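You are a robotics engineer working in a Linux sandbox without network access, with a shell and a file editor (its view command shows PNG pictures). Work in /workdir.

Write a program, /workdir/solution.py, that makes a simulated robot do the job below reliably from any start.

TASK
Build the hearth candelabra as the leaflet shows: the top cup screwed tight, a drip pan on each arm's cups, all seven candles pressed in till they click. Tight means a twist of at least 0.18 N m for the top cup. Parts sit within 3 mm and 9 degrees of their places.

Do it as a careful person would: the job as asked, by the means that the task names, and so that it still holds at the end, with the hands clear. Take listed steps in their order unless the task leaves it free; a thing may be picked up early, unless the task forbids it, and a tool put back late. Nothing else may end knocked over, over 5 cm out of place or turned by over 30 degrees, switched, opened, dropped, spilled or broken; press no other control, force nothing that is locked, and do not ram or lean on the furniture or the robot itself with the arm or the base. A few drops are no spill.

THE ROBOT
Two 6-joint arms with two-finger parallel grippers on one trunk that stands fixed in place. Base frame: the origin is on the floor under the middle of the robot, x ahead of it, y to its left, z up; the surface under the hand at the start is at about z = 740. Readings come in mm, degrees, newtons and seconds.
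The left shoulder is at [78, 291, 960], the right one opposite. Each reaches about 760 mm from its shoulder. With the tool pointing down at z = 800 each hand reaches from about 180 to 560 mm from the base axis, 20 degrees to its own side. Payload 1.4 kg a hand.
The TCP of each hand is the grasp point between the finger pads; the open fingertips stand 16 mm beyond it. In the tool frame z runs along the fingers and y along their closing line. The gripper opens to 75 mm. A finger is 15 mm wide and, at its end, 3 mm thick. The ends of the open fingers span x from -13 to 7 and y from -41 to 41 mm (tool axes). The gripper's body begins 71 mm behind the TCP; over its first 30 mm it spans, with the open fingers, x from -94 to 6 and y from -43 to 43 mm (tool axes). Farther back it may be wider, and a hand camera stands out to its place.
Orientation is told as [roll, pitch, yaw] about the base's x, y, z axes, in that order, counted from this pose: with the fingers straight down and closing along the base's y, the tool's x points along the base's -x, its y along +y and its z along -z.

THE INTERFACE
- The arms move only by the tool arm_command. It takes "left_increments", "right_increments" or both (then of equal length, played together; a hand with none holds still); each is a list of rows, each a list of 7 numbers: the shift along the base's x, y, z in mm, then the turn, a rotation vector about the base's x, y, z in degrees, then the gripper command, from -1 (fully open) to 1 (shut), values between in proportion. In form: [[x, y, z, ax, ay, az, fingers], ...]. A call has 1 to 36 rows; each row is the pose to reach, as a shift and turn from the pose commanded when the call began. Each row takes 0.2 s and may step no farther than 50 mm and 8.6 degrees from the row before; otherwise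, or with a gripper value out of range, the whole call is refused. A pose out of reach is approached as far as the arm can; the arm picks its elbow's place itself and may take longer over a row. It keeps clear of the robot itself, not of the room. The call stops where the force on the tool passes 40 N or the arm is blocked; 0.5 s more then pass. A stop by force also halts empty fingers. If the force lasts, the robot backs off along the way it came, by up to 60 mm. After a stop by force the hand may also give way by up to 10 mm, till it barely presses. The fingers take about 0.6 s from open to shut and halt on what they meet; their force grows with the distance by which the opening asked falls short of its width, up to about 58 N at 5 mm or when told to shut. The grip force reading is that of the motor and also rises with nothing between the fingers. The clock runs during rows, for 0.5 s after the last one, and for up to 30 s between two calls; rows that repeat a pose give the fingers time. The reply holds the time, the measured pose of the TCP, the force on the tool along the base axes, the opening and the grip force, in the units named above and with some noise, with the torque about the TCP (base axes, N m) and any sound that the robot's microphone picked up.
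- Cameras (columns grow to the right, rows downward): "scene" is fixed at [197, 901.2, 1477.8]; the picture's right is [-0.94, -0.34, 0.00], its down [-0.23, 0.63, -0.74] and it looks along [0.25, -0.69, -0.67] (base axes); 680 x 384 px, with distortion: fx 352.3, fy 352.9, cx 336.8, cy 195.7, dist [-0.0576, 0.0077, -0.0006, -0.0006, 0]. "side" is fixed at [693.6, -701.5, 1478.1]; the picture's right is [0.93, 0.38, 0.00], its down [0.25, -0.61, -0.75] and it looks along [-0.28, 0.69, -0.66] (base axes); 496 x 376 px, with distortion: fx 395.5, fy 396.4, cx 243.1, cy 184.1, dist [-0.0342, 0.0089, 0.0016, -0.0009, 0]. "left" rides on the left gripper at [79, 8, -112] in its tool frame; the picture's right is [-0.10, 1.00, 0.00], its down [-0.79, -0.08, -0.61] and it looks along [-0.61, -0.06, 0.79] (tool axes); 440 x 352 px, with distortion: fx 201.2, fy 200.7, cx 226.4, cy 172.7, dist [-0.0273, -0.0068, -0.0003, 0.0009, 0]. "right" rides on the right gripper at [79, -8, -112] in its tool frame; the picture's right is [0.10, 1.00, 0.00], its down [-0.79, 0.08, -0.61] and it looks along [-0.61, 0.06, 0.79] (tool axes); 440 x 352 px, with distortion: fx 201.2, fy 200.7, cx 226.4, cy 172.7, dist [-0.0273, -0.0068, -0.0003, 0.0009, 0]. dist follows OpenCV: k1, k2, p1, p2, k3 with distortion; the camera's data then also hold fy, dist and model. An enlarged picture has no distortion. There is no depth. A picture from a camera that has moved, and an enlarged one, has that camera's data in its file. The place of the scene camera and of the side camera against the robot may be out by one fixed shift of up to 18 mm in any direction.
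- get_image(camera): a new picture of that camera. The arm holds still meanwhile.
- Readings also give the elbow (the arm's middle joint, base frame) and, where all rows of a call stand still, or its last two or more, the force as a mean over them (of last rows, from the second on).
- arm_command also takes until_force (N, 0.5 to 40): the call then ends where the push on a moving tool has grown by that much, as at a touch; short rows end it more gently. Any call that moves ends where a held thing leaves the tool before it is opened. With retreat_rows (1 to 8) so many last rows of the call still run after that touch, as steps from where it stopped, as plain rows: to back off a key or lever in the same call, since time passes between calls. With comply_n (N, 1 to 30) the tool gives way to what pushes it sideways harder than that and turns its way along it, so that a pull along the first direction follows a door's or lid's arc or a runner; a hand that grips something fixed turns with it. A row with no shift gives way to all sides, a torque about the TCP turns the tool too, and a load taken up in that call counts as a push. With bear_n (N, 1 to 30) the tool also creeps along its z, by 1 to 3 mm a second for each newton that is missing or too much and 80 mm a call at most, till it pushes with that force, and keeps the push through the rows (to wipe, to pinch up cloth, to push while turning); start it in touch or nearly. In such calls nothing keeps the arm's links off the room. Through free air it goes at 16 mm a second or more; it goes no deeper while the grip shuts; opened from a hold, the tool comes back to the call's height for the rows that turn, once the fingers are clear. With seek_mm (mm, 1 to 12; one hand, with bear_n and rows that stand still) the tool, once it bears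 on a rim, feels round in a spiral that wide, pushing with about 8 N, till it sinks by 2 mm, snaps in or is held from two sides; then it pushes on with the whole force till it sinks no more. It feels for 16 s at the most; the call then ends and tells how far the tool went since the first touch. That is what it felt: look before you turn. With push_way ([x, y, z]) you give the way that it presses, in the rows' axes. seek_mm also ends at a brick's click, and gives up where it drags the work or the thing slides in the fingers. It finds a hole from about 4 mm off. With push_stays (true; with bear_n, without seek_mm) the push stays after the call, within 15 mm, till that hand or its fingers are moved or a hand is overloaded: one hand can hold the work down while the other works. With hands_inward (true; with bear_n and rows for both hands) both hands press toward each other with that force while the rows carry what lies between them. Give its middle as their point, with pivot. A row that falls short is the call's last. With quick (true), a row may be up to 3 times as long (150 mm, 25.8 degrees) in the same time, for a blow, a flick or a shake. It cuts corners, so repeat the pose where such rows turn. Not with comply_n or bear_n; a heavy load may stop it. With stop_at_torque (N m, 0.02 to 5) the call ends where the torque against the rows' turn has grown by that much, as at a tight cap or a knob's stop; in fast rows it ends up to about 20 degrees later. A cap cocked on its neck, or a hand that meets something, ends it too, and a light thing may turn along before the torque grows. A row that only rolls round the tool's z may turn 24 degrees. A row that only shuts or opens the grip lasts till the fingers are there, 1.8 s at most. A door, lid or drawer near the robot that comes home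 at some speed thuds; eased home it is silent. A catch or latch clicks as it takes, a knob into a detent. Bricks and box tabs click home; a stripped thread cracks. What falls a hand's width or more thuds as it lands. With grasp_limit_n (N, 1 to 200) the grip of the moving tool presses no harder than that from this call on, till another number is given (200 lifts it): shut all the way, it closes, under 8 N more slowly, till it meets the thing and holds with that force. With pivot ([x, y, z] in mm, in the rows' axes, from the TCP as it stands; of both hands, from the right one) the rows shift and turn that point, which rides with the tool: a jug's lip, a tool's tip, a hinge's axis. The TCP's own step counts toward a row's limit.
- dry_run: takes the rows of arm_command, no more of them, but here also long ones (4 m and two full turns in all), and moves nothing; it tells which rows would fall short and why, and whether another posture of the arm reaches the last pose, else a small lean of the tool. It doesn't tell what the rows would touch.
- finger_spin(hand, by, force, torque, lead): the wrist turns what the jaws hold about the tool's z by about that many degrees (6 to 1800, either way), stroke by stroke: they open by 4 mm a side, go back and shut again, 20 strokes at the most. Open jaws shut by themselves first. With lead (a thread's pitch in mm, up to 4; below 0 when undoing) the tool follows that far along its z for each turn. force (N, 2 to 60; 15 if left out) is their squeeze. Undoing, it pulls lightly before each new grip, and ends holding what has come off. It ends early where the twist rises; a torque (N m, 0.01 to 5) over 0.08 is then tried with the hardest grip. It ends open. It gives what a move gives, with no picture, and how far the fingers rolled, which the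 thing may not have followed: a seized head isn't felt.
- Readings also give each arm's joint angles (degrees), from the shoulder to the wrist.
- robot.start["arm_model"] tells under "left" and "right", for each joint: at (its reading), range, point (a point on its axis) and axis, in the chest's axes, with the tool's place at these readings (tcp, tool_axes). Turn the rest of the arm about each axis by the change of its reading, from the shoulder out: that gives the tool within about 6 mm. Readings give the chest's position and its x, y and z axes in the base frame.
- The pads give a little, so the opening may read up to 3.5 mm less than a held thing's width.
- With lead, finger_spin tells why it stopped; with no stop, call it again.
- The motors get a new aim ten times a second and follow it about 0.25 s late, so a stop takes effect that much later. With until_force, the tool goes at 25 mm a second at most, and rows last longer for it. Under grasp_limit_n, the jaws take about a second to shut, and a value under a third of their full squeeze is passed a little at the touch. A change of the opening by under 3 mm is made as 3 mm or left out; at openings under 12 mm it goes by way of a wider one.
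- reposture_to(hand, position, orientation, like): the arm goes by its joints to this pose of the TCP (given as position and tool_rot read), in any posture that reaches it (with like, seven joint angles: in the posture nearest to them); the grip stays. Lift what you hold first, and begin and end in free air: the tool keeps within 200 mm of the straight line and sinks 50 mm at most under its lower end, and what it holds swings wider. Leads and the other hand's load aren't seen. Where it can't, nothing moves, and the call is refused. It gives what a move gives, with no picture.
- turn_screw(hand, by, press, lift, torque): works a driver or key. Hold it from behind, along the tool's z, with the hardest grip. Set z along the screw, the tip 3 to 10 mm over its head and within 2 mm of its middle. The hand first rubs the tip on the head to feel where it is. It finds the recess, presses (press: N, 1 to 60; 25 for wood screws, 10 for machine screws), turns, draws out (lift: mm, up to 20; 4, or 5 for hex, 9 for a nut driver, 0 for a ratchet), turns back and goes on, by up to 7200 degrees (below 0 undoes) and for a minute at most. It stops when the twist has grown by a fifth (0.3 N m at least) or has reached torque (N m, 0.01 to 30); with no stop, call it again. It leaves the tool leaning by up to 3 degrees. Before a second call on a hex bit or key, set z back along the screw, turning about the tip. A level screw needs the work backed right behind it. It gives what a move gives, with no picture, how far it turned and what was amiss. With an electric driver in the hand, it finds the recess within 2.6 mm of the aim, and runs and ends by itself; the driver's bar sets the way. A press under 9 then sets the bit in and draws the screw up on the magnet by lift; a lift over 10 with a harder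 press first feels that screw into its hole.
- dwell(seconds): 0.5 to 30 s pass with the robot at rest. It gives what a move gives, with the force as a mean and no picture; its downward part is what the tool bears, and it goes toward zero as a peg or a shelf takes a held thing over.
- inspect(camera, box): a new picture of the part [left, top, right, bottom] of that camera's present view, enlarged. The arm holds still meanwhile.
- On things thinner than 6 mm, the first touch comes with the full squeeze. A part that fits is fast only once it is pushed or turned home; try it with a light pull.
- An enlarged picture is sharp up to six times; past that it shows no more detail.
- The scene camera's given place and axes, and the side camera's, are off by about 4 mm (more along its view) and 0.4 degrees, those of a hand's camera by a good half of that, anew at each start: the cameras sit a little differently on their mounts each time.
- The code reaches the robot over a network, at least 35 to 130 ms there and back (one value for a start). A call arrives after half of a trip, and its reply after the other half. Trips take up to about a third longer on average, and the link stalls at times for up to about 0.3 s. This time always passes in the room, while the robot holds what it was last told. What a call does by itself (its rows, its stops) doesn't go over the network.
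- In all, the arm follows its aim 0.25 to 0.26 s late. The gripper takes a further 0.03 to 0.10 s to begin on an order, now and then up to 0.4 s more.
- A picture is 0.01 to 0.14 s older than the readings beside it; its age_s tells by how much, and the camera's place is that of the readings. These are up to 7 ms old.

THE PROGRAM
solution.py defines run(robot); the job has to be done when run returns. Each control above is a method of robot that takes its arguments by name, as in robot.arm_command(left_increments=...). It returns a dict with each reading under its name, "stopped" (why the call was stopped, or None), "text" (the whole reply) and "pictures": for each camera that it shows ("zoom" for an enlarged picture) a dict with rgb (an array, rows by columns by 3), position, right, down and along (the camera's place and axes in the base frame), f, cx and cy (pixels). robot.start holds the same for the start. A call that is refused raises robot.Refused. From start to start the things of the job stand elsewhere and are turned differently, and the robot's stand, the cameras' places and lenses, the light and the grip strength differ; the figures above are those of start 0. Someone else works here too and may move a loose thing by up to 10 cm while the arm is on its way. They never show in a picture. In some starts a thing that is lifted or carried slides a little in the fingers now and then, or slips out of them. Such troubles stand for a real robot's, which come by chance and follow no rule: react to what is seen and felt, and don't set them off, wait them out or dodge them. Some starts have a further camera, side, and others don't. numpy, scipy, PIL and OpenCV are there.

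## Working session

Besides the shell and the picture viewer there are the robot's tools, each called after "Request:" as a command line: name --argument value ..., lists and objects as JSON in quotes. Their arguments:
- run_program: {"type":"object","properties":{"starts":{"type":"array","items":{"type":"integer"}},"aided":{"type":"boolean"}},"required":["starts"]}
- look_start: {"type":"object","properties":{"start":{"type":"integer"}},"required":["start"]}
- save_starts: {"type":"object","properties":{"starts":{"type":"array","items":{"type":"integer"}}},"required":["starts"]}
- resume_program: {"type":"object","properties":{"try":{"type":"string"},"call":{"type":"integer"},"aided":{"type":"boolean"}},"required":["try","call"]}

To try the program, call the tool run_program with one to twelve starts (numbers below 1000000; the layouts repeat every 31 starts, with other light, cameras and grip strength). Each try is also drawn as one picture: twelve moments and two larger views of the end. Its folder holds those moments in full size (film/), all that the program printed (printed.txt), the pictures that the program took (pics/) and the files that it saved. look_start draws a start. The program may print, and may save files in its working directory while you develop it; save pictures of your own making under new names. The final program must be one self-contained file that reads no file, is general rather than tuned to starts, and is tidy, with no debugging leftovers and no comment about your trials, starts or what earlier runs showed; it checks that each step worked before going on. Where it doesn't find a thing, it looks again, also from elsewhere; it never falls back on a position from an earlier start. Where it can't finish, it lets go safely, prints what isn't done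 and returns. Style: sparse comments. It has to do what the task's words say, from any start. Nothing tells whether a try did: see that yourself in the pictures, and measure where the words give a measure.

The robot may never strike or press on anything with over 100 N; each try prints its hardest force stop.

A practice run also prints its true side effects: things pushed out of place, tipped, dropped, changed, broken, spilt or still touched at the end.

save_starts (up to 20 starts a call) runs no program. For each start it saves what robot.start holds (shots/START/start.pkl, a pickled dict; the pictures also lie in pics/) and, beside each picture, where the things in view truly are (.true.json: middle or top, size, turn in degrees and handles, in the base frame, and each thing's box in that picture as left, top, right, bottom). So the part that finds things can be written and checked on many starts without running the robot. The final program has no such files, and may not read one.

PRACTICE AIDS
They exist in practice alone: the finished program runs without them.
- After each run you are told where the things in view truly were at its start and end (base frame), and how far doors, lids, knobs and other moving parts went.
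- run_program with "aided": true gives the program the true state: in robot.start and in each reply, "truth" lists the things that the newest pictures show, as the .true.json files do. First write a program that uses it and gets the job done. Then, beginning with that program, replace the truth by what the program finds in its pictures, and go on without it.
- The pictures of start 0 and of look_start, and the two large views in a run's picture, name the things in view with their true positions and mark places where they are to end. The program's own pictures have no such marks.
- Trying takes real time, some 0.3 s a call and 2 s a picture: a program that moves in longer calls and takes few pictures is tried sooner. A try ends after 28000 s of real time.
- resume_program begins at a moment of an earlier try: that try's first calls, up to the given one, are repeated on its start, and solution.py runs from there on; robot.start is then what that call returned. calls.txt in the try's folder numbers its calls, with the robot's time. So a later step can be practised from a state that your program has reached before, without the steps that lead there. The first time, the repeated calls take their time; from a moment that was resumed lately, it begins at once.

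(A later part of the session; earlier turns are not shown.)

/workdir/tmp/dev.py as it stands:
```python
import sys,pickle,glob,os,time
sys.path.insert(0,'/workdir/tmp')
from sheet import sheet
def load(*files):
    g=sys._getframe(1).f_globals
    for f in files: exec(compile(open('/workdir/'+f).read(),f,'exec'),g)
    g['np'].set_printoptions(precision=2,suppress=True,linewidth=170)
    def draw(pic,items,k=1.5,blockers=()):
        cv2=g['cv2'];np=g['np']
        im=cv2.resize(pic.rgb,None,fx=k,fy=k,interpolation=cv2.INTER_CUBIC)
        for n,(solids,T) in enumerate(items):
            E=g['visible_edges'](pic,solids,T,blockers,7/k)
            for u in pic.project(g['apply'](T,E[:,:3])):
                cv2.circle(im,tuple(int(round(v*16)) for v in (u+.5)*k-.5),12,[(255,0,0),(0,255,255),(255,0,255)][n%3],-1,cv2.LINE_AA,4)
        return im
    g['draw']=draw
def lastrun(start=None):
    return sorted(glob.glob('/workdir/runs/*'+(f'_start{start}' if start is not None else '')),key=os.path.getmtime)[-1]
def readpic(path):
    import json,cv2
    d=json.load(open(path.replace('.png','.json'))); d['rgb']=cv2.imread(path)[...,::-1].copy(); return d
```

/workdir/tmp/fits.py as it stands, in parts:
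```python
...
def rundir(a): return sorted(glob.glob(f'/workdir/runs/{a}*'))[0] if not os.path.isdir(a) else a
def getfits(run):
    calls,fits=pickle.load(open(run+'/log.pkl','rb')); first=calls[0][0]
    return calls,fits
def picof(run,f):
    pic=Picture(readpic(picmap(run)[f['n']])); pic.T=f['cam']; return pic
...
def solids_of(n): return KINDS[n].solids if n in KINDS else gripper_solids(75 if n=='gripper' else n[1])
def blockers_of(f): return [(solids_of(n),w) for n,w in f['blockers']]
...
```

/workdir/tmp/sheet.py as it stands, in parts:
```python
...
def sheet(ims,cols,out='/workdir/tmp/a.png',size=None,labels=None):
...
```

```bash
cd /workdir && sed -n 129,140p runs/028_start80/notes.txt | cut -c1-130;  sed -n 150,154p runs/028_start80/notes.txt | cut -c1-130; cd tmp; OMP_NUM_THREADS=1 python3 - <<'E'
from fits import *
ims=[];lab=[]
run=rundir('028_start80'); calls,fits=getfits(run)
for f in [f for f in fits if f['name']=='rack'][:3]:
    ims.append(draw(picof(run,f),[(solids_of(f['name']),f['T'])],1.1,blockers_of(f))); lab.append('%s %d %.2f'%(run[-2:],f['n'],f['support']))
sheet(ims,3,labels=lab)
import re
for run in sorted(glob.glob('/workdir/runs/028*')):
    L=open(run+'/notes.txt').read().split('\n')
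    print(run[-2:],[' '.join(l.split()[-3:]) for l in L if 'match rack' in l][:3],end=' ')
E
```

```text
[39 50s]   seed brass [547.36  71.04 755.  ] 911.95
[40 50s]     match foot 1 0.522148 0.75 0.97 0.76
[40 50s]     match drip pan -1 0.4619216 0.32 0.57 0.60
[40 50s]     match drip pan 1 0.32373506 0.22 0.57 0.61
[40 50s]     match top cup -1 0.25236022 0.17 0.51 0.46
[40 50s]     match sleeve 0 0.24114037 0.35 0.42 0.16
[42 60s]     resync l
[42 60s]     travel l [250. 520. 990.] err [ 0.2 -0.4 -1.1 -0.1 -0.1  0.2] F [ 1.  0. -0.]
[44 64s]     resync r
[44 64s]     travel r [ 379. -416. 1050.] err [ 0.4 -1.3  0.2 -0.1 -0.3 -0. ] F [-0.  1.  0.]
[45 64s]   seed wood [ 578.14 -246.77  755.  ] 16930.79
[46 64s]     match rack 1 0.54980916 0.56 0.90 0.90
[56 71s]     resync r
[56 71s]     travel r [ 400. -300.  980.] err [-1.  -0.2  0.3  0.1 -0.1  0.1] F [-1. -0.  1.]
[58 71s]   fit drip pan sup 0.91 n 443 d [12.9 -0.5 21.3  0.8 -1.9  0. ] sd [15.5 12.9  4.7  1.   0.8 19.3]
[59 71s]   fit drip pan sup 0.13 n 528 d [ 8.7 -8.1 -1.  -0.2  0.4  0. ] sd [ 3.5  3.4  1.5  0.6  0.5 20. ]
[60 71s]   fit rack sup 0.25 n 244 d [-22.4  -3.1 -14.2   1.3   2.9   0.7] sd [5.3 4.4 2.3 0.6 0.5 0.6]
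66 ['0.76 0.96 0.96'] 68 ['0.76 0.96 0.96'] 69 ['0.55 0.92 0.92'] 70 ['0.73 0.96 0.96'] 71 ['0.77 0.95 0.95'] 72 ['0.80 0.95 0.95'] 73 ['0.68 0.95 0.95'] 75 ['0.72 0.94 0.94'] 76 ['0.72 0.94 0.94'] 77 ['0.67 0.95 0.95'] 80 ['0.56 0.90 0.90'] 90 ['0.53 0.93 0.93', '0.77 0.94 0.94'] 
```

View /workdir/tmp/a.png

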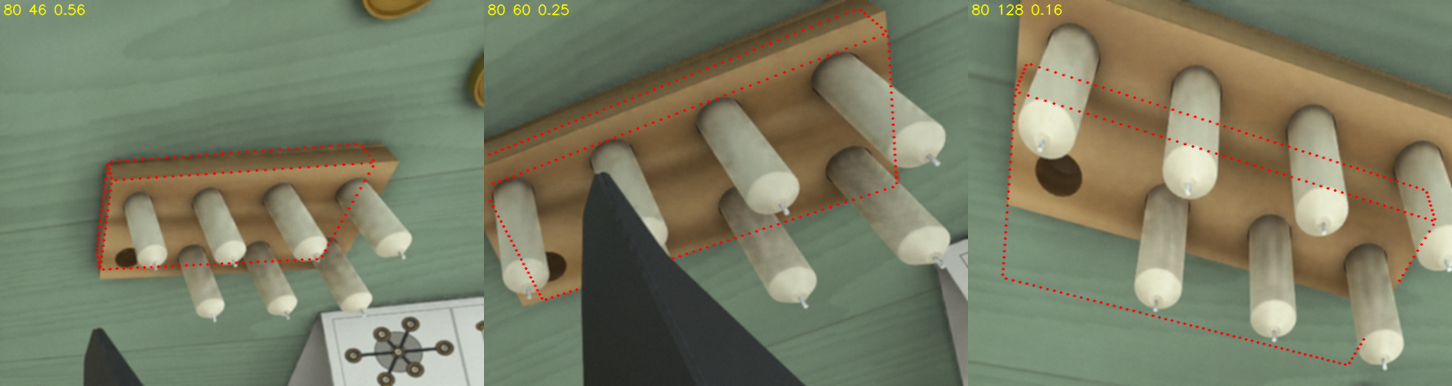

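```bash
cd /workdir && echo == 73; sed -n 440,502p runs/028_start73/notes.txt | grep -v resync | cut -c1-140 | head -48; echo == 90; sed -n 296,348p runs/028_start90/notes.txt | grep -v resync | cut -c1-140 | head -30; echo == 69; sed -n 366,373p runs/028_start69/notes.txt | cut -c1-140
```

```text
== 73
[294 578s]     slide l [670. 106. 793.] err [-1.8 -0.7  0.3  0.1  0.2  0.3] F [-0.  1. -0.]
[295 581s]     slide l [670. 106. 761.] err [-0.  -2.1  6.  -0.2 -0.1  0.1] F [ 0. -0.  0.]
[296 585s]     settle l [670. 106. 761.] err [ 0.8 -0.3  1.4 -0.1 -0.3  0.1] F [ 2. -1. -1.]
[297 586s]     fingers l 0 w 23.90
[298 590s]     slide l [671. 106. 802.] err [ -2.5   0.3 -12.1   0.3   0.8  -0. ] F [ 2.  0. -1.]
[299 590s]   fit sleeve sup 0.87 n 375 d [ 1.9 -0.4  1.2 -0.4 -0.   0. ] sd [2.1 0.8 2.  1.6 2.9 1.5]
[301 597s]     travel l [330.  27. 948.] err [ 0.7  0.7  0.2 -0.2  0.1  0.6] F [ 0. -0. -1.]
[302 597s]   fit sleeve sup 0.82 n 426 d [ 0.1 -0.1 -0.   0.1 -0.  -0. ] sd [0.6 0.6 0.7 0.9 0.8 1.6]
[303 597s]   fit foot sup 0.73 n 234 d [ 0.3 -1.7  0.  -0.2 -0.1 -0. ] sd [1.9 1.9 1.7 0.4 0.4 1. ]
[303 597s]   aim [0.85 1.62 7.75 0.07 0.18 0.61] [0.6  0.71 0.56 0.31 0.31 1.74]
[304 602s]     settle l [330.  27. 940.] err [-0.2  0.3 -0.4  0.   0.   0.2] F [-0. -0. -1.]
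[305 602s]   fit sleeve sup 0.82 n 426 d [ 0. -0. -0. -0.  0. -0.] sd [0.6 0.6 0.7 0.9 0.8 1.7]
[306 602s]   fit foot sup 0.72 n 220 d [ 0.7 -0.2  0.1 -0.   0.   0.1] sd [1.3 1.3 1.2 0.3 0.3 0.7]
[306 602s]   aim [-0.73  0.27 -0.69  0.04  0.08  0.11] [0.54 0.65 0.51 0.3  0.29 1.77]
[307 606s]     slide l [330.  27. 924.] err [-1.4 -0.2 -0.3  0.2  0.1 -0. ] F [ 0. -0. -0.]
[308 610s]     settle l [330.  27. 924.] err [-0.1  0.1  0.9  0.1 -0.1 -0.1] F [-1.  1. -2.]
[308 610s]   stage 164.00 [  0.05   0.08 164.88]
[309 612s]     slide l [330.  27. 903.] err [-0.2 -0.1  0.3  0.2  0.1 -0. ] F [-2.  1. -1.]
[309 612s]   stage 143.00 [ -0.11   0.21 143.26]
[310 615s]     slide l [330.  27. 878.] err [ 0.7 -0.3  2.2 -0.4 -0.4 -0. ] F [-1.  1. -1.]
[310 615s]   stage 118.00 [  0.07  -0.93 120.27]
[312 618s]     fingers l 41.00 w 41.00
[313 621s]     slide l [331.  27. 948.] err [ 1.4 -1.4  1.7 -0.4 -0.6  0. ] F [ 1.  0. -1.]
[314 621s]   fit sleeve sup 0.82 n 333 d [ 1.2 -0.7  0.4  0.1 -0.1  0. ] sd [1.6 1.6 1.7 1.2 1.2 2.1]
[314 621s]   seated sleeve 3 [ 0.02 -0.12 -0.04] 1.00
[314 621s] SNAP 314 
[314 621s] FIT short arm [553.63 522.09 759.99] left -1.74 1.07
[317 631s]     travel l [570. 507. 804.] err [ 4.1 -0.2  7.1  0.3 -0.9  0. ] F [0. 0. 0.]
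[318 631s]   fit short arm sup 0.77 n 514 d [ 0.8  2.1  1.   0.1 -0.3 -0. ] sd [3.1 2.9 1.8 0.4 0.4 1.6]
[319 633s]     slide l [570. 508. 796.] err [ 1.7 -0.6  5.7  0.2 -0.4  0.3] F [-3. -1. -0.]
[321 641s]     settle l [570. 508. 796.] err [ 0.8  0.7  0.7  0.  -0.1  0.1] F [ 1.  1. -0.]
[322 644s]     slide l [570. 508. 759.] err [ 3.1  1.4  7.9  0.3 -0.9  0.1] F [0. 1. 0.]
[323 648s]     settle l [570. 508. 759.] err [-0.5 -0.3  0.7  0.1 -0.1  0.1] F [ 0. -0. -1.]
[324 650s]     fingers l 0 w 11.30
[325 653s]     slide l [570. 509. 800.] err [-1.9 -0.9 -9.2 -0.4  0.9  0.1] F [ 5.  4. -3.]
[326 653s]   fit short arm* sup 0.77 n 335 d [ 1.  -0.5  0.9 -0.1 -0.2 -0.2] sd [1.6 1.4 2.  2.3 2.4 1.5]
[329 662s]     travel l [354.  23. 947.] err [ 1.7  0.3  2.4  0.1  0.  -0.6] F [ 0. -0. -3.]
[330 664s]     slide l [356.  54. 954.] err [ 2.  -1.8  1.3  0.1 -0.5  0.3] F [ 1. -2. -3.]
[331 664s]   fit short arm* sup 0.79 n 390 d [ 0.3 -0.  -1.6  0.  -2.1  0.1] sd [0.8 0.2 0.7 0.6 1.  0.6]
[332 664s]   fit foot sup 0.30 n 41 d [ 1.5  0.9  0.5 -0.  -0.1  0.1] sd [2.  2.  1.4 0.4 0.4 1. ]
[333 664s]   fit foot sup 0.17 n 122 d [47.9 -7.7  1.5 -0.2 -0.2  0.1] sd [12.2 12.2  1.4  0.4  0.4  1. ]
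[334 668s]     slide l [ 358.   52. 1005.] err [ 0.9 -1.5  0.5 -0.3 -0.3 -0.1] F [-1.  1. -4.]
[335 668s]   fit long arm sup 0.85 n 666 d [ 1.1  1.   0.  -0.2 -0.5  0.2] sd [2.2 2.3 1.5 0.7 0.7 1.2]
[337 671s]     travel l [354.  24. 947.] err [ 1.5  1.1  3.2  0.  -0.4 -0. ] F [-1.  1. -2.]
[338 673s]     slide l [356.  55. 955.] err [ 1.  -0.2  0.7  0.1 -0.4  0.3] F [ 2. -1. -2.]
[339 673s]   fit short arm* sup 0.79 n 379 d [ 0.3 -0.  -0.2 -0.  -0.2  0.1] sd [0.7 0.2 0.7 0.6 1.  0.6]
[340 673s]   fit foot sup 0.34 n 45 d [ 1.   0.1  0.6 -0.  -0.1  0.1] sd [1.9 1.9 1.4 0.4 0.4 1. ]
[341 673s]   fit foot sup 0.23 n 128 d [47.3 -7.4  1.2  0.3 -0.2  0.1] sd [12.1 12.2  1.4  0.4  0.4  1. ]
== 90
[215 436s]     fingers l 41.00 w 40.90
[216 441s]     slide l [331. 158. 948.] err [ 2.6 -2.2  0.6 -0.1 -0.3  0. ] F [ 0.  0. -1.]
[217 441s]   fit sleeve sup 0.65 n 183 d [-1.7  0.7  0.3  0.3  0.  -0. ] sd [2.  2.  1.2 1.2 1.2 2.1]
[217 441s]   seated sleeve 1 [-0.08  0.1   0.04] 1.00
[217 441s] SNAP 217 
[217 441s] FIT long arm [599.21 484.44 760.  ] left -3.68 2.50
[219 449s]     travel l [564. 484. 804.] err [ 1.6 -1.   7.1  0.6 -0.6 -0.2] F [-2. -1.  1.]
[220 449s]   fit long arm sup 0.76 n 420 d [0.8 4.  3.2 0.7 0.5 0.3] sd [3.1 3.1 2.1 0.4 0.4 1.5]
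[221 451s]     slide l [565. 486. 796.] err [ 4.4  0.3  7.1  0.4 -0.9 -0.3] F [1. 0. 1.]
[222 455s]     settle l [565. 486. 796.] err [ 0.2 -1.4  1.6  0.1 -0.3 -0.1] F [-1. -0.  0.]
[223 458s]     slide l [565. 486. 759.] err [ 0.6 -1.1  2.2  0.1 -0.2 -0.1] F [-3. -1.  1.]
[224 462s]     settle l [565. 486. 759.] err [-1.1 -0.4 -0.2 -0.1  0.2 -0.1] F [-1. -0. -0.]
[225 464s]     fingers l 0 w 11.50
[226 467s]     slide l [564. 485. 799.] err [ -4.5  -2.5 -10.   -0.5   1.1  -0. ] F [ 2.  0. -4.]
[227 467s]   fit long arm* sup 0.75 n 199 d [ 0.9  0.1  1.1 -0.3 -0.4  0.1] sd [2.1 0.6 2.  1.5 3.  1.5]
[230 476s]     travel l [315. 130. 946.] err [-1.1 -2.1 -1.6 -0.8  0.7  0.2] F [ 0. -0. -4.]
[231 478s]     slide l [287. 143. 949.] err [-2.1 -1.6  0.2 -0.5  0.6  0.2] F [ 0.  0. -3.]
[232 478s]   fit long arm* sup 0.72 n 207 d [-0.1 -0.1 -3.7 -3.2  2.4 -0. ] sd [0.6 0.9 0.8 1.  0.8 0.6]
[233 478s]   fit foot sup 0.45 n 80 d [-0.3  1.2  0.  -0.1 -0.1  0.1] sd [2.1 2.1 1.2 0.4 0.4 1. ]
[234 478s]   fit foot sup 0.15 n 39 d [-13.1 -47.9  -0.6  -0.    0.1  -0.1] sd [12.2 12.2  1.2  0.4  0.4  1. ]
[235 482s]     slide l [ 285.  141. 1000.] err [  3.8  -3.  -13.6  -0.9  -0.9  -0. ] F [ 1. -0. -3.]
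[236 482s]   fit foot sup 0.00 n 0 d [0. 0. 0. 0. 0. 0.] sd [2.3 2.3 1.3 0.4 0.4 1. ]
[237 482s]   fit foot sup 0.11 n 234 d [151.6 -54.4   1.   -0.3  -0.2  -5.7] sd [40.1 40.1  1.3  0.4  0.4 15. ]
[239 488s]     travel l [318. 169. 959.] err [-3.2 -0.7  0.9  0.3  0.8  0.4] F [-1. -0. -4.]
[240 488s]   fit foot sup 0.71 n 83 d [ 0.4 -1.3  0.5 -0.1 -0.1 -0.1] sd [2.2 1.9 1.3 0.4 0.4 1. ]
[242 494s]     travel l [314. 129. 947.] err [-2.6 -2.   1.4 -0.8  0.7 -0.3] F [-1.  1. -3.]
[243 496s]     slide l [286. 143. 953.] err [-1.5 -0.4  0.5 -0.4  0.6  0. ] F [-0. -0. -4.]
[244 496s]   fit long arm* sup 0.74 n 205 d [ 0.2  0.4 -3.7 -3.5  2.1 -0.1] sd [0.5 0.8 0.7 1.  0.7 0.6]
[245 496s]   fit foot sup 0.00 n 0 d [-0.7 -2.8  0.6 -0.5  0.3 -0.1] sd [2.1 2.1 1.2 0.4 0.4 1.3]
[246 496s]   fit foot sup 0.18 n 33 d [-15.3  21.4  -0.1   0.2   0.2   0. ] sd [12.2 12.2  1.2  0.4  0.4  1.3]
== 69
[244 490s]   seated medium arm [ 0.13 -0.04  0.04] 1.00
[244 490s] SNAP 244 
[244 490s] FIT sleeve 3 [602.62  52.76 753.99] left -1.64 1.00
[246 495s]     resync l
[246 495s]     travel l [600.  54. 801.] err [ 1.4 -1.   9.3  0.  -0.6 -0.4] F [-0.  0.  0.]
[247 495s]   fit sleeve sup 0.76 n 384 d [ 2.2 -0.3  0.8 -0.3 -0.4 -0. ] sd [ 3.   3.   1.9  0.3  0.4 17.7]
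[248 497s]     slide l [601.  54. 793.] err [ 6.2 -5.1 14.5 -0.9 -1.8  0.2] F [-2.  1. -0.]
[248 497s] TROUBLE something is in the hand's way
```

```bash
cd /workdir && wc -l src/*.py && cat src/l_build.py
```

```text
  145 src/a_geom.py
  116 src/b_shapes.py
  218 src/c_vision.py
  129 src/d_parts.py
  103 src/e_belief.py
  200 src/f_hand.py
   93 src/g_space.py
  220 src/h_bench.py
  190 src/i_scan.py
   89 src/j_handle.py
  226 src/k_stage.py
  352 src/l_build.py
 2081 total
# ---------------------------------------------------------------- putting parts together

THREAD_START, PITCH, CUP_GRIP, STROKE = 169.5, 1.25, 37.0, 113.0
TIGHT_READING = 0.48
# Shifts and turns with which a ring is tried where it catches on the rod's shoulder.
NUDGES = np.array([(0, 0, 0, 0, 0, 0), (2.5, 0, 0, 0, 2, 3), (-1.2, 2.2, 0, 0, -2, -3), (-1.2, -2.2, 0, 0, 0, 0)], float)


def target_of(bench, seat):
    """A ring may drop the last bit down the rod; the top cup is set on the start of its thread."""
    holder = bench.of(seat.holder)[0]
    if seat.kind is CUP:
        return Target(holder, pose((0, 0, THREAD_START)) @ CUP.spins, ROD_TOP + 14)
    drops = vec(0, *(drop for drop in (15, 30, 45) if seat.holder is FOOT and seat.z + drop < 140))
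    return Target(holder, raised(place_of(seat), drops)[:, None] @ seat.kind.spins, seat.mouth + 14, drops[:, None] / 15,
                  push=22.0 * (seat.kind is CANDLE))


def look_at_seat(bench, hand, seat, widely=False):
    holder = bench.of(seat.holder)[0]
    around = None if seat.holder is FOOT else vec(seat.x, 0, seat.mouth)
    return bench.measure(hand, holder, unsettled(holder) if widely else None, around)


def aim(bench, hand, seat, hover):
    """Brings the held thing to a pose over its holder, by looking at both; False if the holder isn't seen."""
    thing, holder = hand.held, bench.of(seat.holder)[0]
    bench.belief.doubt(holder, vec(0.3, 0.3, 0.15, 0.15, 0.15, 0.8), 1.0)
    if seat.kind in ARMS:
        # An arm right over the rod hides it.
        hand.slide(shifted(hand.pose, 30 * hand.pose[:3, 1] + 5 * UP))
    for attempt in range(7):
        look_at_held(bench, hand)
        if not look_at_seat(bench, hand, seat, attempt == 0) and (attempt == 0 or seat.kind not in ARMS):
            return False
        error = twist_to(holder.pose @ hover, np.zeros(3), thing.pose)
        say("  aim", error, np.sqrt(bench.belief.spread(against(thing, holder, thing.pose[:3, 3])).diagonal()))
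        if np.linalg.norm(error[:2]) < seat.tolerance * (1 + attempt / 8) and np.linalg.norm(error[3:]) < 1.5 and attempt:
            break
        if np.linalg.norm(error[:2]) > 10:
            hand.slide(holder.pose @ raised(hover, 8) @ inv(thing.T))
        hand.settle(holder.pose @ hover @ inv(thing.T), seat.tolerance, 1 + (attempt > 1))
    return True


def find_foot(bench, hand):
    """Looks widely for the foot, or for the long arm on it; a bare foot that has been moved is to be placed anew."""
    foot = bench.of(FOOT)[0]
    before, bare = foot.pose, not any(t.seat for t in bench.things)
    marker = next((t for t in bench.of(ARMS[0]) if t.home), foot)
    hand.slide(raised(hand.pose, 50))
    if not bench.measure(hand, marker, {foot: MOVED}) and not look_round(bench, marker, {foot: MOVED}):
        if bare:
            bench.forget(foot)
        raise Trouble("the foot isn't where it was")
    if bare and apart(foot.pose, before) > 15:
        foot.home = False
        raise Trouble("the foot has moved")


def descend(bench, hand, seat, place):
    """Slides the held thing down to its place, in stages; False if it meets something on the way."""
    thing, holder = hand.held, bench.of(seat.holder)[0]

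    def local():
        return inv(holder.pose) @ thing.pose

    def lower(z, step, nudge=np.zeros(6), centre=False):
        z = max(z, place[2, 3] - (5 if seat.kind is CUP else 2))
        T = holder.pose @ at_height(place, z) @ pose(nudge[:3], turn(nudge[3:])) @ inv(thing.T)
        hand.slide(T, step)
        if local()[2, 3] > max(z + 5, place[2, 3] + 3) or centre and np.linalg.norm(local()[:2, 3]) > 1.2:
            hand.settle(T, 2, 1)
        say("  stage", z, local()[:3, 3])
        return local()[2, 3] < z + 7

    if seat.kind is SLEEVE or seat.kind in ARMS:
        for nudge in NUDGES:
            if not lower(ROD_TOP - 10, 1.5, nudge, not nudge.any()):
                return False
            if lower(ROD_TOP - 31, 3.5, nudge):
                lower(0, 3.5)
                return True
        return False
    if not lower(seat.mouth - 10, 1.5) or seat.kind is not CUP and not lower(0, 3.5):
        return False
    if seat.kind is CUP:
        bench.belief.doubt(hand.play, 2 * PLAY, 1.0)
        look_at_seat(bench, hand, seat)
        say("  cup", local()[2, 3])
    return local()[2, 3] < place[2, 3] + (2.3 if seat.kind is CUP else 5)


def insert(bench, hand, seat):
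    target = target_of(bench, seat)
    for _ in range(3):
        place = carry(bench, hand, target)
        if not aim(bench, hand, seat, at_height(place, seat.mouth + 6)):
            find_foot(bench, hand)
        elif descend(bench, hand, seat, place):
            return place
        else:
            hand.slide(target.frame @ at_height(place, target.hover) @ inv(hand.held.T), 4)
    raise Trouble(f"the {seat.name} doesn't go on")


def press(hand, T):
    """Pushes the held candle down at a tool pose, harder and harder, till it clicks."""
    q = hand.joints(T)
    for force in range(6, 29, 2):
        if "snap" in hand.heard:
            break
        hand.send([q + k * SHAKE for k in swings(0.6, 0.4, 2)] + [q] * 2, push=force)
        say("  push", force, hand.reply[hand.side + "_contact_force"], twist_to(T, np.zeros(3), hand.pose))
    hand.send([q] * 2)


def roll_to(hand, foot, z, angle, step, **options):
    """Rolls the upright tool round the rod to an angle, counted from the arm's plane; False where the torque stops it."""
    out = bearing(foot.pose[:3, 3] - shoulder(hand.side))
    now = wrap(bearing(-hand.pose[:3, 0]) - out)
    angles = np.linspace(now, angle, int(abs(angle - now) / step) + 2)[1:]
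    return hand.follow(hand.joints(tool_pose(apply(foot.pose, (0, 0, z)), out + angles, 0)), **options)


def stroke(hand, foot, z, start, **options):
    """Grips the cup lightly at one angle and turns it to the opposite one; False where the torque stops that."""
    roll_to(hand, foot, z, start, 14)
    hand.fingers(0, grasp_limit_n=20)
    free = hand.width > 20 and roll_to(hand, foot, z - np.sign(start), -start, 12, **options)
    say("  stroke", free, z, hand.width, hand.reply[hand.side + "_wrist_torque"], hand.reply[hand.side + "_contact_force"])
    hand.fingers(54)
    return free


def tighten(hand, foot, z):
    """Turns the cup on by small steps with the hardest grip; False if it still turns freely."""
    roll_to(hand, foot, z, 40, 14)
    hand.resync()
    hand.reach(pose(apply(foot.pose, (0, 0, z)), hand.pose[:3, :3]), 1.5)
    hand.fingers(0, grasp_limit_n=200)
    T, twist = hand.pose, 0.0
    for angle in np.arange(3, 46, 1.5):
        hand.send([hand.joints(pose(T[:3, 3], about("z", -angle) @ T[:3, :3]))] * 2)
        twist = hand.reply[hand.side + "_wrist_torque"][2]
        say("  twist", angle, twist, twist_to(T, np.zeros(3), hand.pose)[5])
        if twist > TIGHT_READING:
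            break
    hand.send([hand.q] * 2)
    hand.fingers(54)
    return twist > TIGHT_READING


def screw_on(bench, cup):
    """Runs the cup down its thread, stroke by stroke with a light grip, and tightens it."""
    foot = cup.parent
    hand = bench.hands[spans(foot.middle).argmin()]

    def grip_height():
        bench.belief.doubt(cup, SEATED * [0.3, 0.3, 4, 0.3, 0.3, 0], 1.0)
        if not (look_at_seat(bench, hand, cup.seat) and bench.measure(hand, cup, {cup: PERCHED})):
            hand.slide(raised(hand.pose, 20))
            confirm(bench, hand, cup)
        say("  cup height", cup.T[:3, 3], cup.T[2, 2])
        return cup.T[2, 3] + CUP_GRIP

    bench.park(bench.other(hand))
    hand.opening = 54.0
    over = tool_pose(apply(cup.pose, (0, 0, CUP_GRIP)), bearing(foot.middle - shoulder(hand.side)) + 105, 0)
    bench.travel(hand, raised(over, 30))
    z = grip_height()
    hand.reach(pose(apply(foot.pose, (0, 0, z)), over[:3, :3]), 1.5)
    z = grip_height()
    for _ in range(20):
        free = stroke(hand, foot, z, STROKE, stop_at_torque=0.12)
        z = max(z - PITCH * 2 * STROKE / 360, cup.seat.z + CUP_GRIP) if free else grip_height()
        if not free and z > cup.seat.z + CUP_GRIP + 3:
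            stroke(hand, foot, z, -STROKE)
        elif not free and tighten(hand, foot, z):
            bench.attach(cup, foot.pose @ place_of(cup.seat), foot, SEATED * [1, 1, 6, 1, 1, 1])
            hand.slide(raised(hand.pose, 30))
            cup.home = confirm(bench, hand, cup)
            break
    if not cup.home:
        raise Trouble("the top cup doesn't get tight")


def confirm(bench, hand, thing):
    """Looks whether a part that was let go sits in its place."""
    seat = thing.seat
    if not bench.measure(hand, thing, {thing: PERCHED}) and not look_round(bench, thing, {thing: PERCHED}):
        bench.forget(thing)
        raise Trouble(f"the {seat.name} isn't on the candelabra")
    off = thing.T[:3, 3] - place_of(seat)[:3, 3]
    say("  seated", seat.name, off, thing.T[2, 2])
    return np.linalg.norm(off) < 3 and thing.T[2, 2] > math.cos(math.radians(7))


def release(bench, hand, seat, place):
    """Lets the held part go at its seat and lifts the hand off it. A candle has to have clicked; the cup is still loose."""
    thing, holder = hand.held, bench.of(seat.holder)[0]
    thing.seat, thing.home = seat, seat.kind is CANDLE and "snap" in hand.heard
    rise = seat.mouth + 14 - (inv(holder.pose) @ thing.pose)[2, 3]
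    let_go(bench, hand, holder.pose @ at_height(place, THREAD_START if seat.kind is CUP else seat.z), holder, SEATED)
    hand.slide(raised(hand.pose, max(rise, hover_over(thing, hand.pose))))
    if thing.home:
        bench.measure(hand, thing)
    elif confirm(bench, hand, thing) and seat.kind not in (CUP, CANDLE):
        thing.home = True
    elif seat.kind is not CUP:
        raise Trouble(f"the {seat.name} isn't home")


def choose(bench, seat):
    """The part that is best brought to a seat and the plan for it; where none can be, something is shifted first."""
    target, ghosts = target_of(bench, seat), ghosts_at(bench.of(FOOT)[0].pose)

    def is_handy(thing):
        plan = bench.plan(thing, target)
        return plan is not None and plan.merit > (-1.5 - len(thing.tries) if seat.kind is CUP else -np.inf)

    for _ in range(8):
        parts = [t for t in bench.of(seat.kind) if t.seat is None]
        plans = [(bench.plan(t, target), t) for t in parts]
        best = max(((plan, t) for plan, t in plans if plan), key=lambda item: item[0].merit, default=None)
        if best and is_handy(best[1]):
            return best
        stops = ((t, next_stop(bench, t, functools.partial(is_handy, t), ghosts)) for t in parts)
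        thing, stop = next(((t, stop) for t, stop in stops if stop), (None, None))
        if stop:
            move(bench, thing, stop)
        elif best:
            return best
        elif not any(clear_way(bench, t, ghosts) for t in parts):
            break
    for thing in parts + loose_parts(bench):
        bench.forget(thing)
    raise Trouble(f"no {seat.kind.name} can be brought to its place")


def nearest_place(target, thing):
    return min(target.places, key=lambda T: np.linalg.norm(twist_to(target.frame @ T, np.zeros(3), thing.pose)))


def fit_part(bench, seat):
    """Brings a part to its seat, or takes hold of the one that is there but isn't home, and puts it home."""
    target = target_of(bench, seat)
    thing = next((t for t in bench.things if t.seat is seat), None)
    if thing is None:
        plan, thing = choose(bench, seat)
        say("FIT", seat.name, thing.middle, plan.hand.side, plan.merit, plan.grasp.cost)
        pick(bench, thing, plan)
        place = insert(bench, plan.hand, seat)
    elif seat.kind is CUP:
        return screw_on(bench, thing)
    else:
        plan = bench.plan(thing, target)
        say("REFIT", seat.name, thing.T[:3, 3])
        if plan is None:
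            raise Trouble(f"the {seat.name} isn't home and can't be reached")
        grip(bench, thing, plan)
        place = nearest_place(target, thing)
        plan.hand.settle(target.frame @ place @ inv(thing.T), 2, 1)
    if seat.kind is CANDLE:
        press(plan.hand, target.frame @ place @ inv(thing.T))
    release(bench, plan.hand, seat, place)


# ---------------------------------------------------------------- the job

def undone(bench):
    return [seat for seat in SEATS if not any(t.seat is seat and t.home for t in bench.things)]


def put_aside(bench, hand):
    thing = hand.held
    thing.seat = None
    look_at_held(bench, hand)
    ghosts = [g for foot in bench.of(FOOT) if foot.home for g in ghosts_at(foot.pose)]
    stops = (stop for tilt in thing.kind.tilts for _, stop in stops_for(bench, thing, ghosts, tilt))
    for stop in itertools.chain(stops, [] if thing.origin is None else [table_target(thing.kind, thing.origin)]):
        if bench.puts(hand, stop, inv(thing.T), hand.held_width, bench.space()).max() > -np.inf:
            return set_down(bench, hand, stop)
    raise Trouble(f"there is no place for the {thing.kind.name}")


def free_hand(bench, hand):
    """Gets a hand empty and away from the things; a part that is in its seat, or may have fallen into it, is left there."""
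    thing, seat = hand.held, [*undone(bench), SEATS[-1]][0]
    if thing and thing.kind is seat.kind and bench.of(FOOT):
        target = target_of(bench, seat)
        place, local = nearest_place(target, thing), inv(target.frame) @ thing.pose
        if np.linalg.norm((local - place)[:2, 3]) < 8 and (hand.dropped or local[2, 3] < seat.mouth - 3):
            return release(bench, hand, seat, place)
    if hand.dropped:
        bench.forget(thing)
        hand.held = None
    if bench.space().clearance(hand.spheres(hand.q, hand.width)) < 15 or hand.held:
        if not hand.held:
            hand.fingers(max(hand.opening, hand.held_width + FINGER_ROOM))
        hand.slide(raised(hand.pose, 40))
    if hand.held:
        put_aside(bench, hand)


def next_step(bench, upset):
    if bench.missing():
        hands = sorted(bench.hands, key=lambda hand: -hand.reply["t"])
        if bench.table_edges is not None:
            if bench.is_free(hands[0], hands[0].pose, 10):
                hands[0].fingers(75)
            scan(bench, hands[0])
        survey(bench, hands)
    if FOOT in bench.missing() or RACK in bench.missing():
        raise Trouble("the foot or the rack isn't found")
    foot = bench.of(FOOT)[0]
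    if not foot.home:
        return place_foot(bench)
    if upset:
        make_room(bench, ghosts_at(foot.pose))
    fit_part(bench, undone(bench)[0])


def run(robot):
    bench = Bench(robot)
    for hand in bench.hands:
        bench.calibrate(hand)
    work(bench)


def work(bench):
    failures, trouble, robot = 0, None, bench.hands[0].robot
    for _ in range(80):
        if not undone(bench) or failures == 8:
            break
        try:
            for hand in bench.hands if failures else ():
                free_hand(bench, hand)
            if undone(bench):
                next_step(bench, 0 < failures < 4)
            failures = 0
            snap(bench)
        except (Trouble, robot.Refused) as error:
            failures, trouble = failures + 1, error
            say("TROUBLE", error)
    for tidy, hand in itertools.product([free_hand, Bench.park] if failures else [Bench.park], bench.hands):
        with contextlib.suppress(Trouble, robot.Refused):
            tidy(bench, hand)
    if undone(bench):
        print(f"Stopped: {trouble}. Not done: {', '.join(seat.name for seat in undone(bench))}.")
    else:
        print("The candelabra is built.")
```

```bash
cd /workdir && cat src/f_hand.py src/j_handle.py
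```

```text
# ---------------------------------------------------------------- one arm with its gripper and camera

FRICTION = vec(0.42, 1.6, 1.45, 1.6, 1.25, 0.72)
SAG = vec(0, 0.25, 0.15, 0.1, 0, 0)
STIFFNESS = vec(1300, 1300, 1300, 175, 175, 175)
SHAKE = FRICTION * [1, 1, -1, 1, 1, 1]
BIAS_LIMIT = vec(0.25, 0.7, 0.7, 1.0, 1.0, 0.5)
PLAY = vec(0.15, 0.15, 0.15, 0.25, 0.25, 0.25)


class Trouble(Exception):
    """A step did not go as it should."""


def reading(reply, side):
    R = Rotation.from_euler("xyz", reply[side + "_tool_rot"], degrees=True).as_matrix()
    return pose(reply[side + "_position"], R @ TOOL_DOWN)


def swings(first, last, count):
    return np.repeat(np.linspace(first, last, count) * (-1.0) ** np.arange(count), 2)


class Hand:
    """Poses are in the table's frame; `q` holds the joint angles as the motors read them."""

    def __init__(self, robot, belief, side):
        self.robot, self.belief, self.side = robot, belief, side
        self.offsets, self.play = Offsets(), Offsets()
        self.base, self.camera = Frame(pose(shoulder(side))), Frame(camera_mount(side), self)
        belief.doubt(self.offsets, vec(0.3, 1, 1, 3, 2, 3))
        belief.doubt(self.play, PLAY)
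        belief.doubt(self.base, vec(8, 8, 8, 0.6, 0.6, 0.5))
        belief.doubt(self.camera, vec(2.5, 2.5, 2.5, 0.2, 0.2, 0.2))
        self.command = reading(robot.start, side)
        self.q = joints_for(side, self.command)
        self.width, self.opening = robot.start[side + "_gripper_width"], 75.0
        self.held, self.held_width = None, 0.0
        self.bias, self.reply, self.heard = np.zeros(6), robot.start, ""
        self.lens, self.table_tint = robot.start["pictures"][side], None

    # -- geometry

    @property
    def stand(self):
        return self.base.T @ pose(-shoulder(self.side))

    def links(self, q):
        origins, axes, T = links(self.side, q + self.offsets.value + self.play.value)
        stand = self.stand
        return apply(stand, origins), axes @ stand[:3, :3].T, stand @ T

    def joints(self, T):
        return joints_for(self.side, inv(self.stand) @ T) - self.offsets.value - self.play.value

    @property
    def pose(self):
        return self.links(self.q)[2]

    def spheres(self, q, width, load=None):
        """Spheres (x, y, z, radius) round the gripper, wrist and forearm, and round points held in the tool frame."""
        origins, axes, T = self.links(q)
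        own = gripper_spheres(self.side, round(width))
        if load is not None:
            own = np.r_[own, np.c_[load, np.zeros(len(load))]]
        arm = np.r_[[(0, 0, 0, 0, 1, 0)] * 2, [(0, 0, 0, 1 - k, k, 0) for k in (0, 0.5, 1)],
                    [(0, 0, 1 - k, k, 0, 0) for k in np.arange(6) / 6]] @ origins
        arm[..., :2, :] += axes[..., 4:5, :] * [[25], [55]]
        centres = np.concatenate([apply(T, own[:, :3]), arm], -2)
        radii = np.r_[own[:, 3], [38] * 2, [42] * 3, [45] * 6]
        return np.concatenate([centres, np.broadcast_to(radii[:, None], centres.shape[:-1] + (1,))], -1)

    def errors(self, point):
        joints = twists(*self.links(self.q)[:2], point)
        return [(self.offsets, joints), (self.play, joints)] + self.base.errors(point)

    # -- calls

    def call(self, control, **arguments):
        reply = getattr(self.robot, control)(**arguments)
        self.heard += str(reply.get("heard") or "")
        return reply

    def take(self, reply):
        self.reply, self.width = reply, reply[self.side + "_gripper_width"]
        q = joints_for(self.side, reading(reply, self.side))
        keep = np.exp(-np.abs(q - self.q) / 8 - np.minimum(np.abs(q - self.q), 0.3))
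        self.play.value = self.play.value * keep
        self.belief.doubt(self.play, PLAY * np.sqrt(1 - keep ** 2), keep)
        self.q = q
        fell_short = "out of reach" in reply["text"]
        if reply["stopped"] or fell_short:
            self.command = reading(reply, self.side)
        if self.dropped:
            raise Trouble(f"the {self.held.kind.name} slipped out of the fingers")
        if fell_short:
            self.resync()
            raise Trouble(f"the {self.side} arm is at the end of its reach")

    @property
    def dropped(self):
        return self.held is not None and self.width < self.held_width / 2

    def droop(self, q, weight):
        """How far the joints give to a downward load at the tool."""
        origins, axes, T = links(self.side, q)
        return -weight * np.cross(axes, T[..., None, :3, 3] - origins)[..., 2] / STIFFNESS

    def send(self, aims, push=0.0, **options):
        """Plays joint aims as rows, allowing for the load and a downward push; False where they stop at a torque."""
        weight = (self.held.kind.weight if self.held else 0.0) - push
        aims = np.clip([q - SAG - self.bias - self.droop(q, weight) for q in aims], *JOINT_RANGE.T)
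        poses = list(links(self.side, aims)[2])
        while poses:
            rows, start, last = [], self.command, self.command
            while poses and len(rows) < 36 and (not rows or np.linalg.norm(rows[-1][3:6]) < 150):
                step = twist_to(last, np.zeros(3), poses[0])
                excess = max(np.linalg.norm(step[:3]) / 100, np.linalg.norm(step[3:]) / 20)
                last = displaced(last, np.zeros(3), step / excess) if excess > 1 else poses.pop(0)
                rows.append([*map(float, twist_to(start, np.zeros(3), last)), 1 - self.opening / 37.5])
            reply = self.call("arm_command", **{self.side + "_increments": rows}, quick=True, **options)
            self.command = last
            self.take(reply)
            if reply["stopped"] and "stop_at_torque" in options:
                return False
            if reply["stopped"]:
                raise Trouble(f"the {self.side} arm was stopped: {reply['stopped']}")
        return True

    def resync(self):
        """Restates the commanded pose, which a row that fell short changes without notice."""
        angles = Rotation.from_matrix(self.command[:3, :3] @ TOOL_DOWN).as_euler("xyz", degrees=True)
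        with contextlib.suppress(self.robot.Refused):
            self.take(self.call("reposture_to", hand=self.side, position=self.command[:3, 3].tolist(),
                                orientation=angles.tolist(), like=self.reply[self.side + "_joint angles"]))

    def follow(self, path, rest=2, **options):
        """Runs along joint positions, leading each joint by its friction."""
        path = np.array([self.q, *path])
        lead = 0.82 * FRICTION * np.clip(np.diff(path, axis=0) / 0.02, -1, 1)
        aims = list(path[1:] + lead)
        return self.send(aims + [aims[-1]] * rest + [path[-1]], **options)

    def line(self, T, step=8.0):
        """Joint positions along the straight way to a pose, as far as the arm reaches."""
        start = self.pose
        shift, spin = T[:3, 3] - start[:3, 3], rotvec_of(T[:3, :3] @ start[:3, :3].T)
        count = int(max(np.linalg.norm(shift), 3 * np.linalg.norm(spin)) / step) + 1
        path = (self.joints(pose(start[:3, 3] + k * shift, turn(k * spin) @ start[:3, :3]))
                for k in np.arange(1, count + 1) / count)
        return list(itertools.takewhile(lambda q: joint_margin(q) > -0.5, path)) or [self.q]

    def slide(self, T, step=8.0, **options):
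        return self.follow(self.line(T, step), **options)

    def settle(self, T, tolerance=1.0, tries=3):
        """Shakes the joints loose round a pose, ever less, so that friction leaves them close to it."""
        for _ in range(tries):
            q = self.joints(T)
            self.send([q + k * SHAKE for k in swings(1.4, 0.6, 8)] + [q])
            self.bias = np.clip(self.bias + 0.5 * (self.q - q), -BIAS_LIMIT, BIAS_LIMIT)
            if apart(self.pose, T) < tolerance:
                break

    def reach(self, T, tolerance, step=8.0):
        self.slide(T, step)
        if apart(self.pose, T) > 16:
            raise Trouble("something is in the hand's way")
        if apart(self.pose, T) > tolerance:
            self.settle(T, tolerance, 2)

    def fingers(self, opening, **options):
        self.opening = float(np.clip(opening, 0, 75))
        rows = [[0, 0, 0, 0, 0, 0, 1 - self.opening / 37.5]] * 3
        self.take(self.call("arm_command", **{self.side + "_increments": rows}, **options))

    # -- pictures

    def view(self):
        return self.placed(self.call("get_image", camera=self.side)["pictures"][self.side])

    def zoom(self, points, margin):
        """An enlarged picture round some points, or None where they are out of view."""
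        p = apply(inv(self.camera.pose), points)
        size = vec(*np.shape(self.lens["rgb"])[1::-1])
        uv = vec(self.lens["cx"], self.lens["cy"]) + self.lens["f"] * p[:, :2] / np.maximum(p[:, 2:], 1)
        inside = (p[:, 2] > 20) & ((uv > 0) & (uv < size)).all(1)
        if inside.mean() < 0.3:
            return None
        p, uv = p[inside], uv[inside]
        middle, room = (uv.min(0) + uv.max(0)) / 2, np.ptp(uv, axis=0) + 2 * margin * self.lens["f"] / p[:, 2].mean()
        room = size * np.clip((room / size).max(), 1 / 6, 0.995)
        corner = np.clip(middle - room / 2, 0, size - room - 0.5)
        reply = self.call("inspect", camera=self.side, box=[float(v) for v in (*corner, *(corner + room))])
        return self.placed(reply["pictures"]["zoom"])

    def placed(self, data):
        pic = Picture(data)
        pic.T = self.camera.pose
        return pic
# ---------------------------------------------------------------- taking and putting down

def unsettled(thing):
    """The doubts to allow when a thing isn't quite where it is expected; a round one can't show the foot's turn."""
    root = thing.root
    if root.kind is FOOT and thing.kind not in ARMS:
        return {root: SHIFTED * [1, 1, 0, 0, 0, 0]}
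    return {root: JOLTED if root.kind.round else SHIFTED}


def grip(bench, thing, plan):
    """Shuts the fingers on a thing, after a close look at it."""
    hand, width, name = plan.hand, plan.grasp.width, thing.kind.name
    thing.tries.append((hand, plan.take[:3, :3]))
    bench.park(bench.other(hand))
    hold, rise = inv(thing.pose @ plan.spin) @ plan.take, hover_over(thing, plan.take)
    hand.opening = width + FINGER_ROOM
    bench.travel(hand, raised(plan.take, rise))
    bench.belief.doubt(thing.root, ON_TABLE * [0.2, 0.2, 0, 0, 0, 0.3], 1.0)
    if not bench.measure(hand, thing, unsettled(thing)):
        if thing.seat is None and not any(t.seat for t in bench.things if t.root is thing):
            bench.forget(thing)
        raise Trouble(f"the {name} isn't where it was")
    T = thing.pose @ plan.spin @ hold
    if apart(T, plan.take) > 12 or np.linalg.norm(twist_to(T, np.zeros(3), plan.take)[3:]) > 8:
        raise Trouble(f"the {name} has moved")
    hand.reach(raised(T, rise - 8), 3)
    hand.reach(T, 2, 4)
    hand.fingers(0, grasp_limit_n=200)
    if not width - 5 < hand.width < width + 3:
        hand.fingers(width + FINGER_ROOM)
        raise Trouble(f"the {name} isn't in the fingers")
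    thing.origin = None if thing.parent else thing.pose
    bench.attach(thing, thing.pose @ plan.spin, hand, IN_HAND)
    thing.T[1, 3] -= apply(thing.T, thing.kind.middle)[1]
    hand.held, hand.held_width, hand.heard = thing, width, ""


def pick(bench, thing, plan):
    grip(bench, thing, plan)
    thing.seat = None
    plan.hand.slide(raised(plan.hand.pose, 40), 5)
    bench.measure(plan.hand, thing, {thing: SLID})


def carry(bench, hand, target):
    """Takes the held thing to hover over the place that suits the hand best, and gives that place."""
    thing = hand.held
    merits = bench.puts(hand, target, inv(thing.T), hand.held_width, bench.space())
    if merits.max() == -np.inf:
        raise Trouble(f"the {thing.kind.name} can't be put down as it is held")
    place = target.places[merits.argmax()]
    bench.travel(hand, target.frame @ at_height(place, target.hover) @ inv(thing.T))
    return place


def look_at_held(bench, hand):
    bench.belief.doubt(hand.held, IN_HAND / 3, 1.0)
    return bench.measure(hand, hand.held, {hand.held: SLID})


def let_go(bench, hand, T, parent=None, sigma=ON_TABLE):
    thing, hand.held = hand.held, None
    bench.attach(thing, T, parent, sigma)
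    hand.send([hand.q] * 3)
    hand.fingers(hand.held_width + FINGER_ROOM)


def set_down(bench, hand, target):
    thing = hand.held
    place = carry(bench, hand, target)
    look_at_held(bench, hand)
    hand.reach(raised(place, 12) @ inv(thing.T), 2.5)
    hand.reach(raised(place, -1.5) @ inv(thing.T), 3, 3)
    let_go(bench, hand, resting(thing.kind, thing.pose))
    hand.slide(raised(hand.pose, hover_over(thing, hand.pose)))
    if not bench.measure(hand, thing, unsettled(thing)):
        bench.forget(thing)
        raise Trouble(f"the {thing.kind.name} isn't where it was put")


def move(bench, thing, target):
    plan = bench.plan(thing, target)
    if plan is None:
        raise Trouble(f"the {thing.kind.name} can't be moved")
    say("MOVE", thing.kind.name, thing.middle, "to", target.places[0, :3, 3], plan.hand.side, plan.merit, plan.grasp.cost)
    pick(bench, thing, plan)
    set_down(bench, plan.hand, target)
    thing.tries.clear()
```

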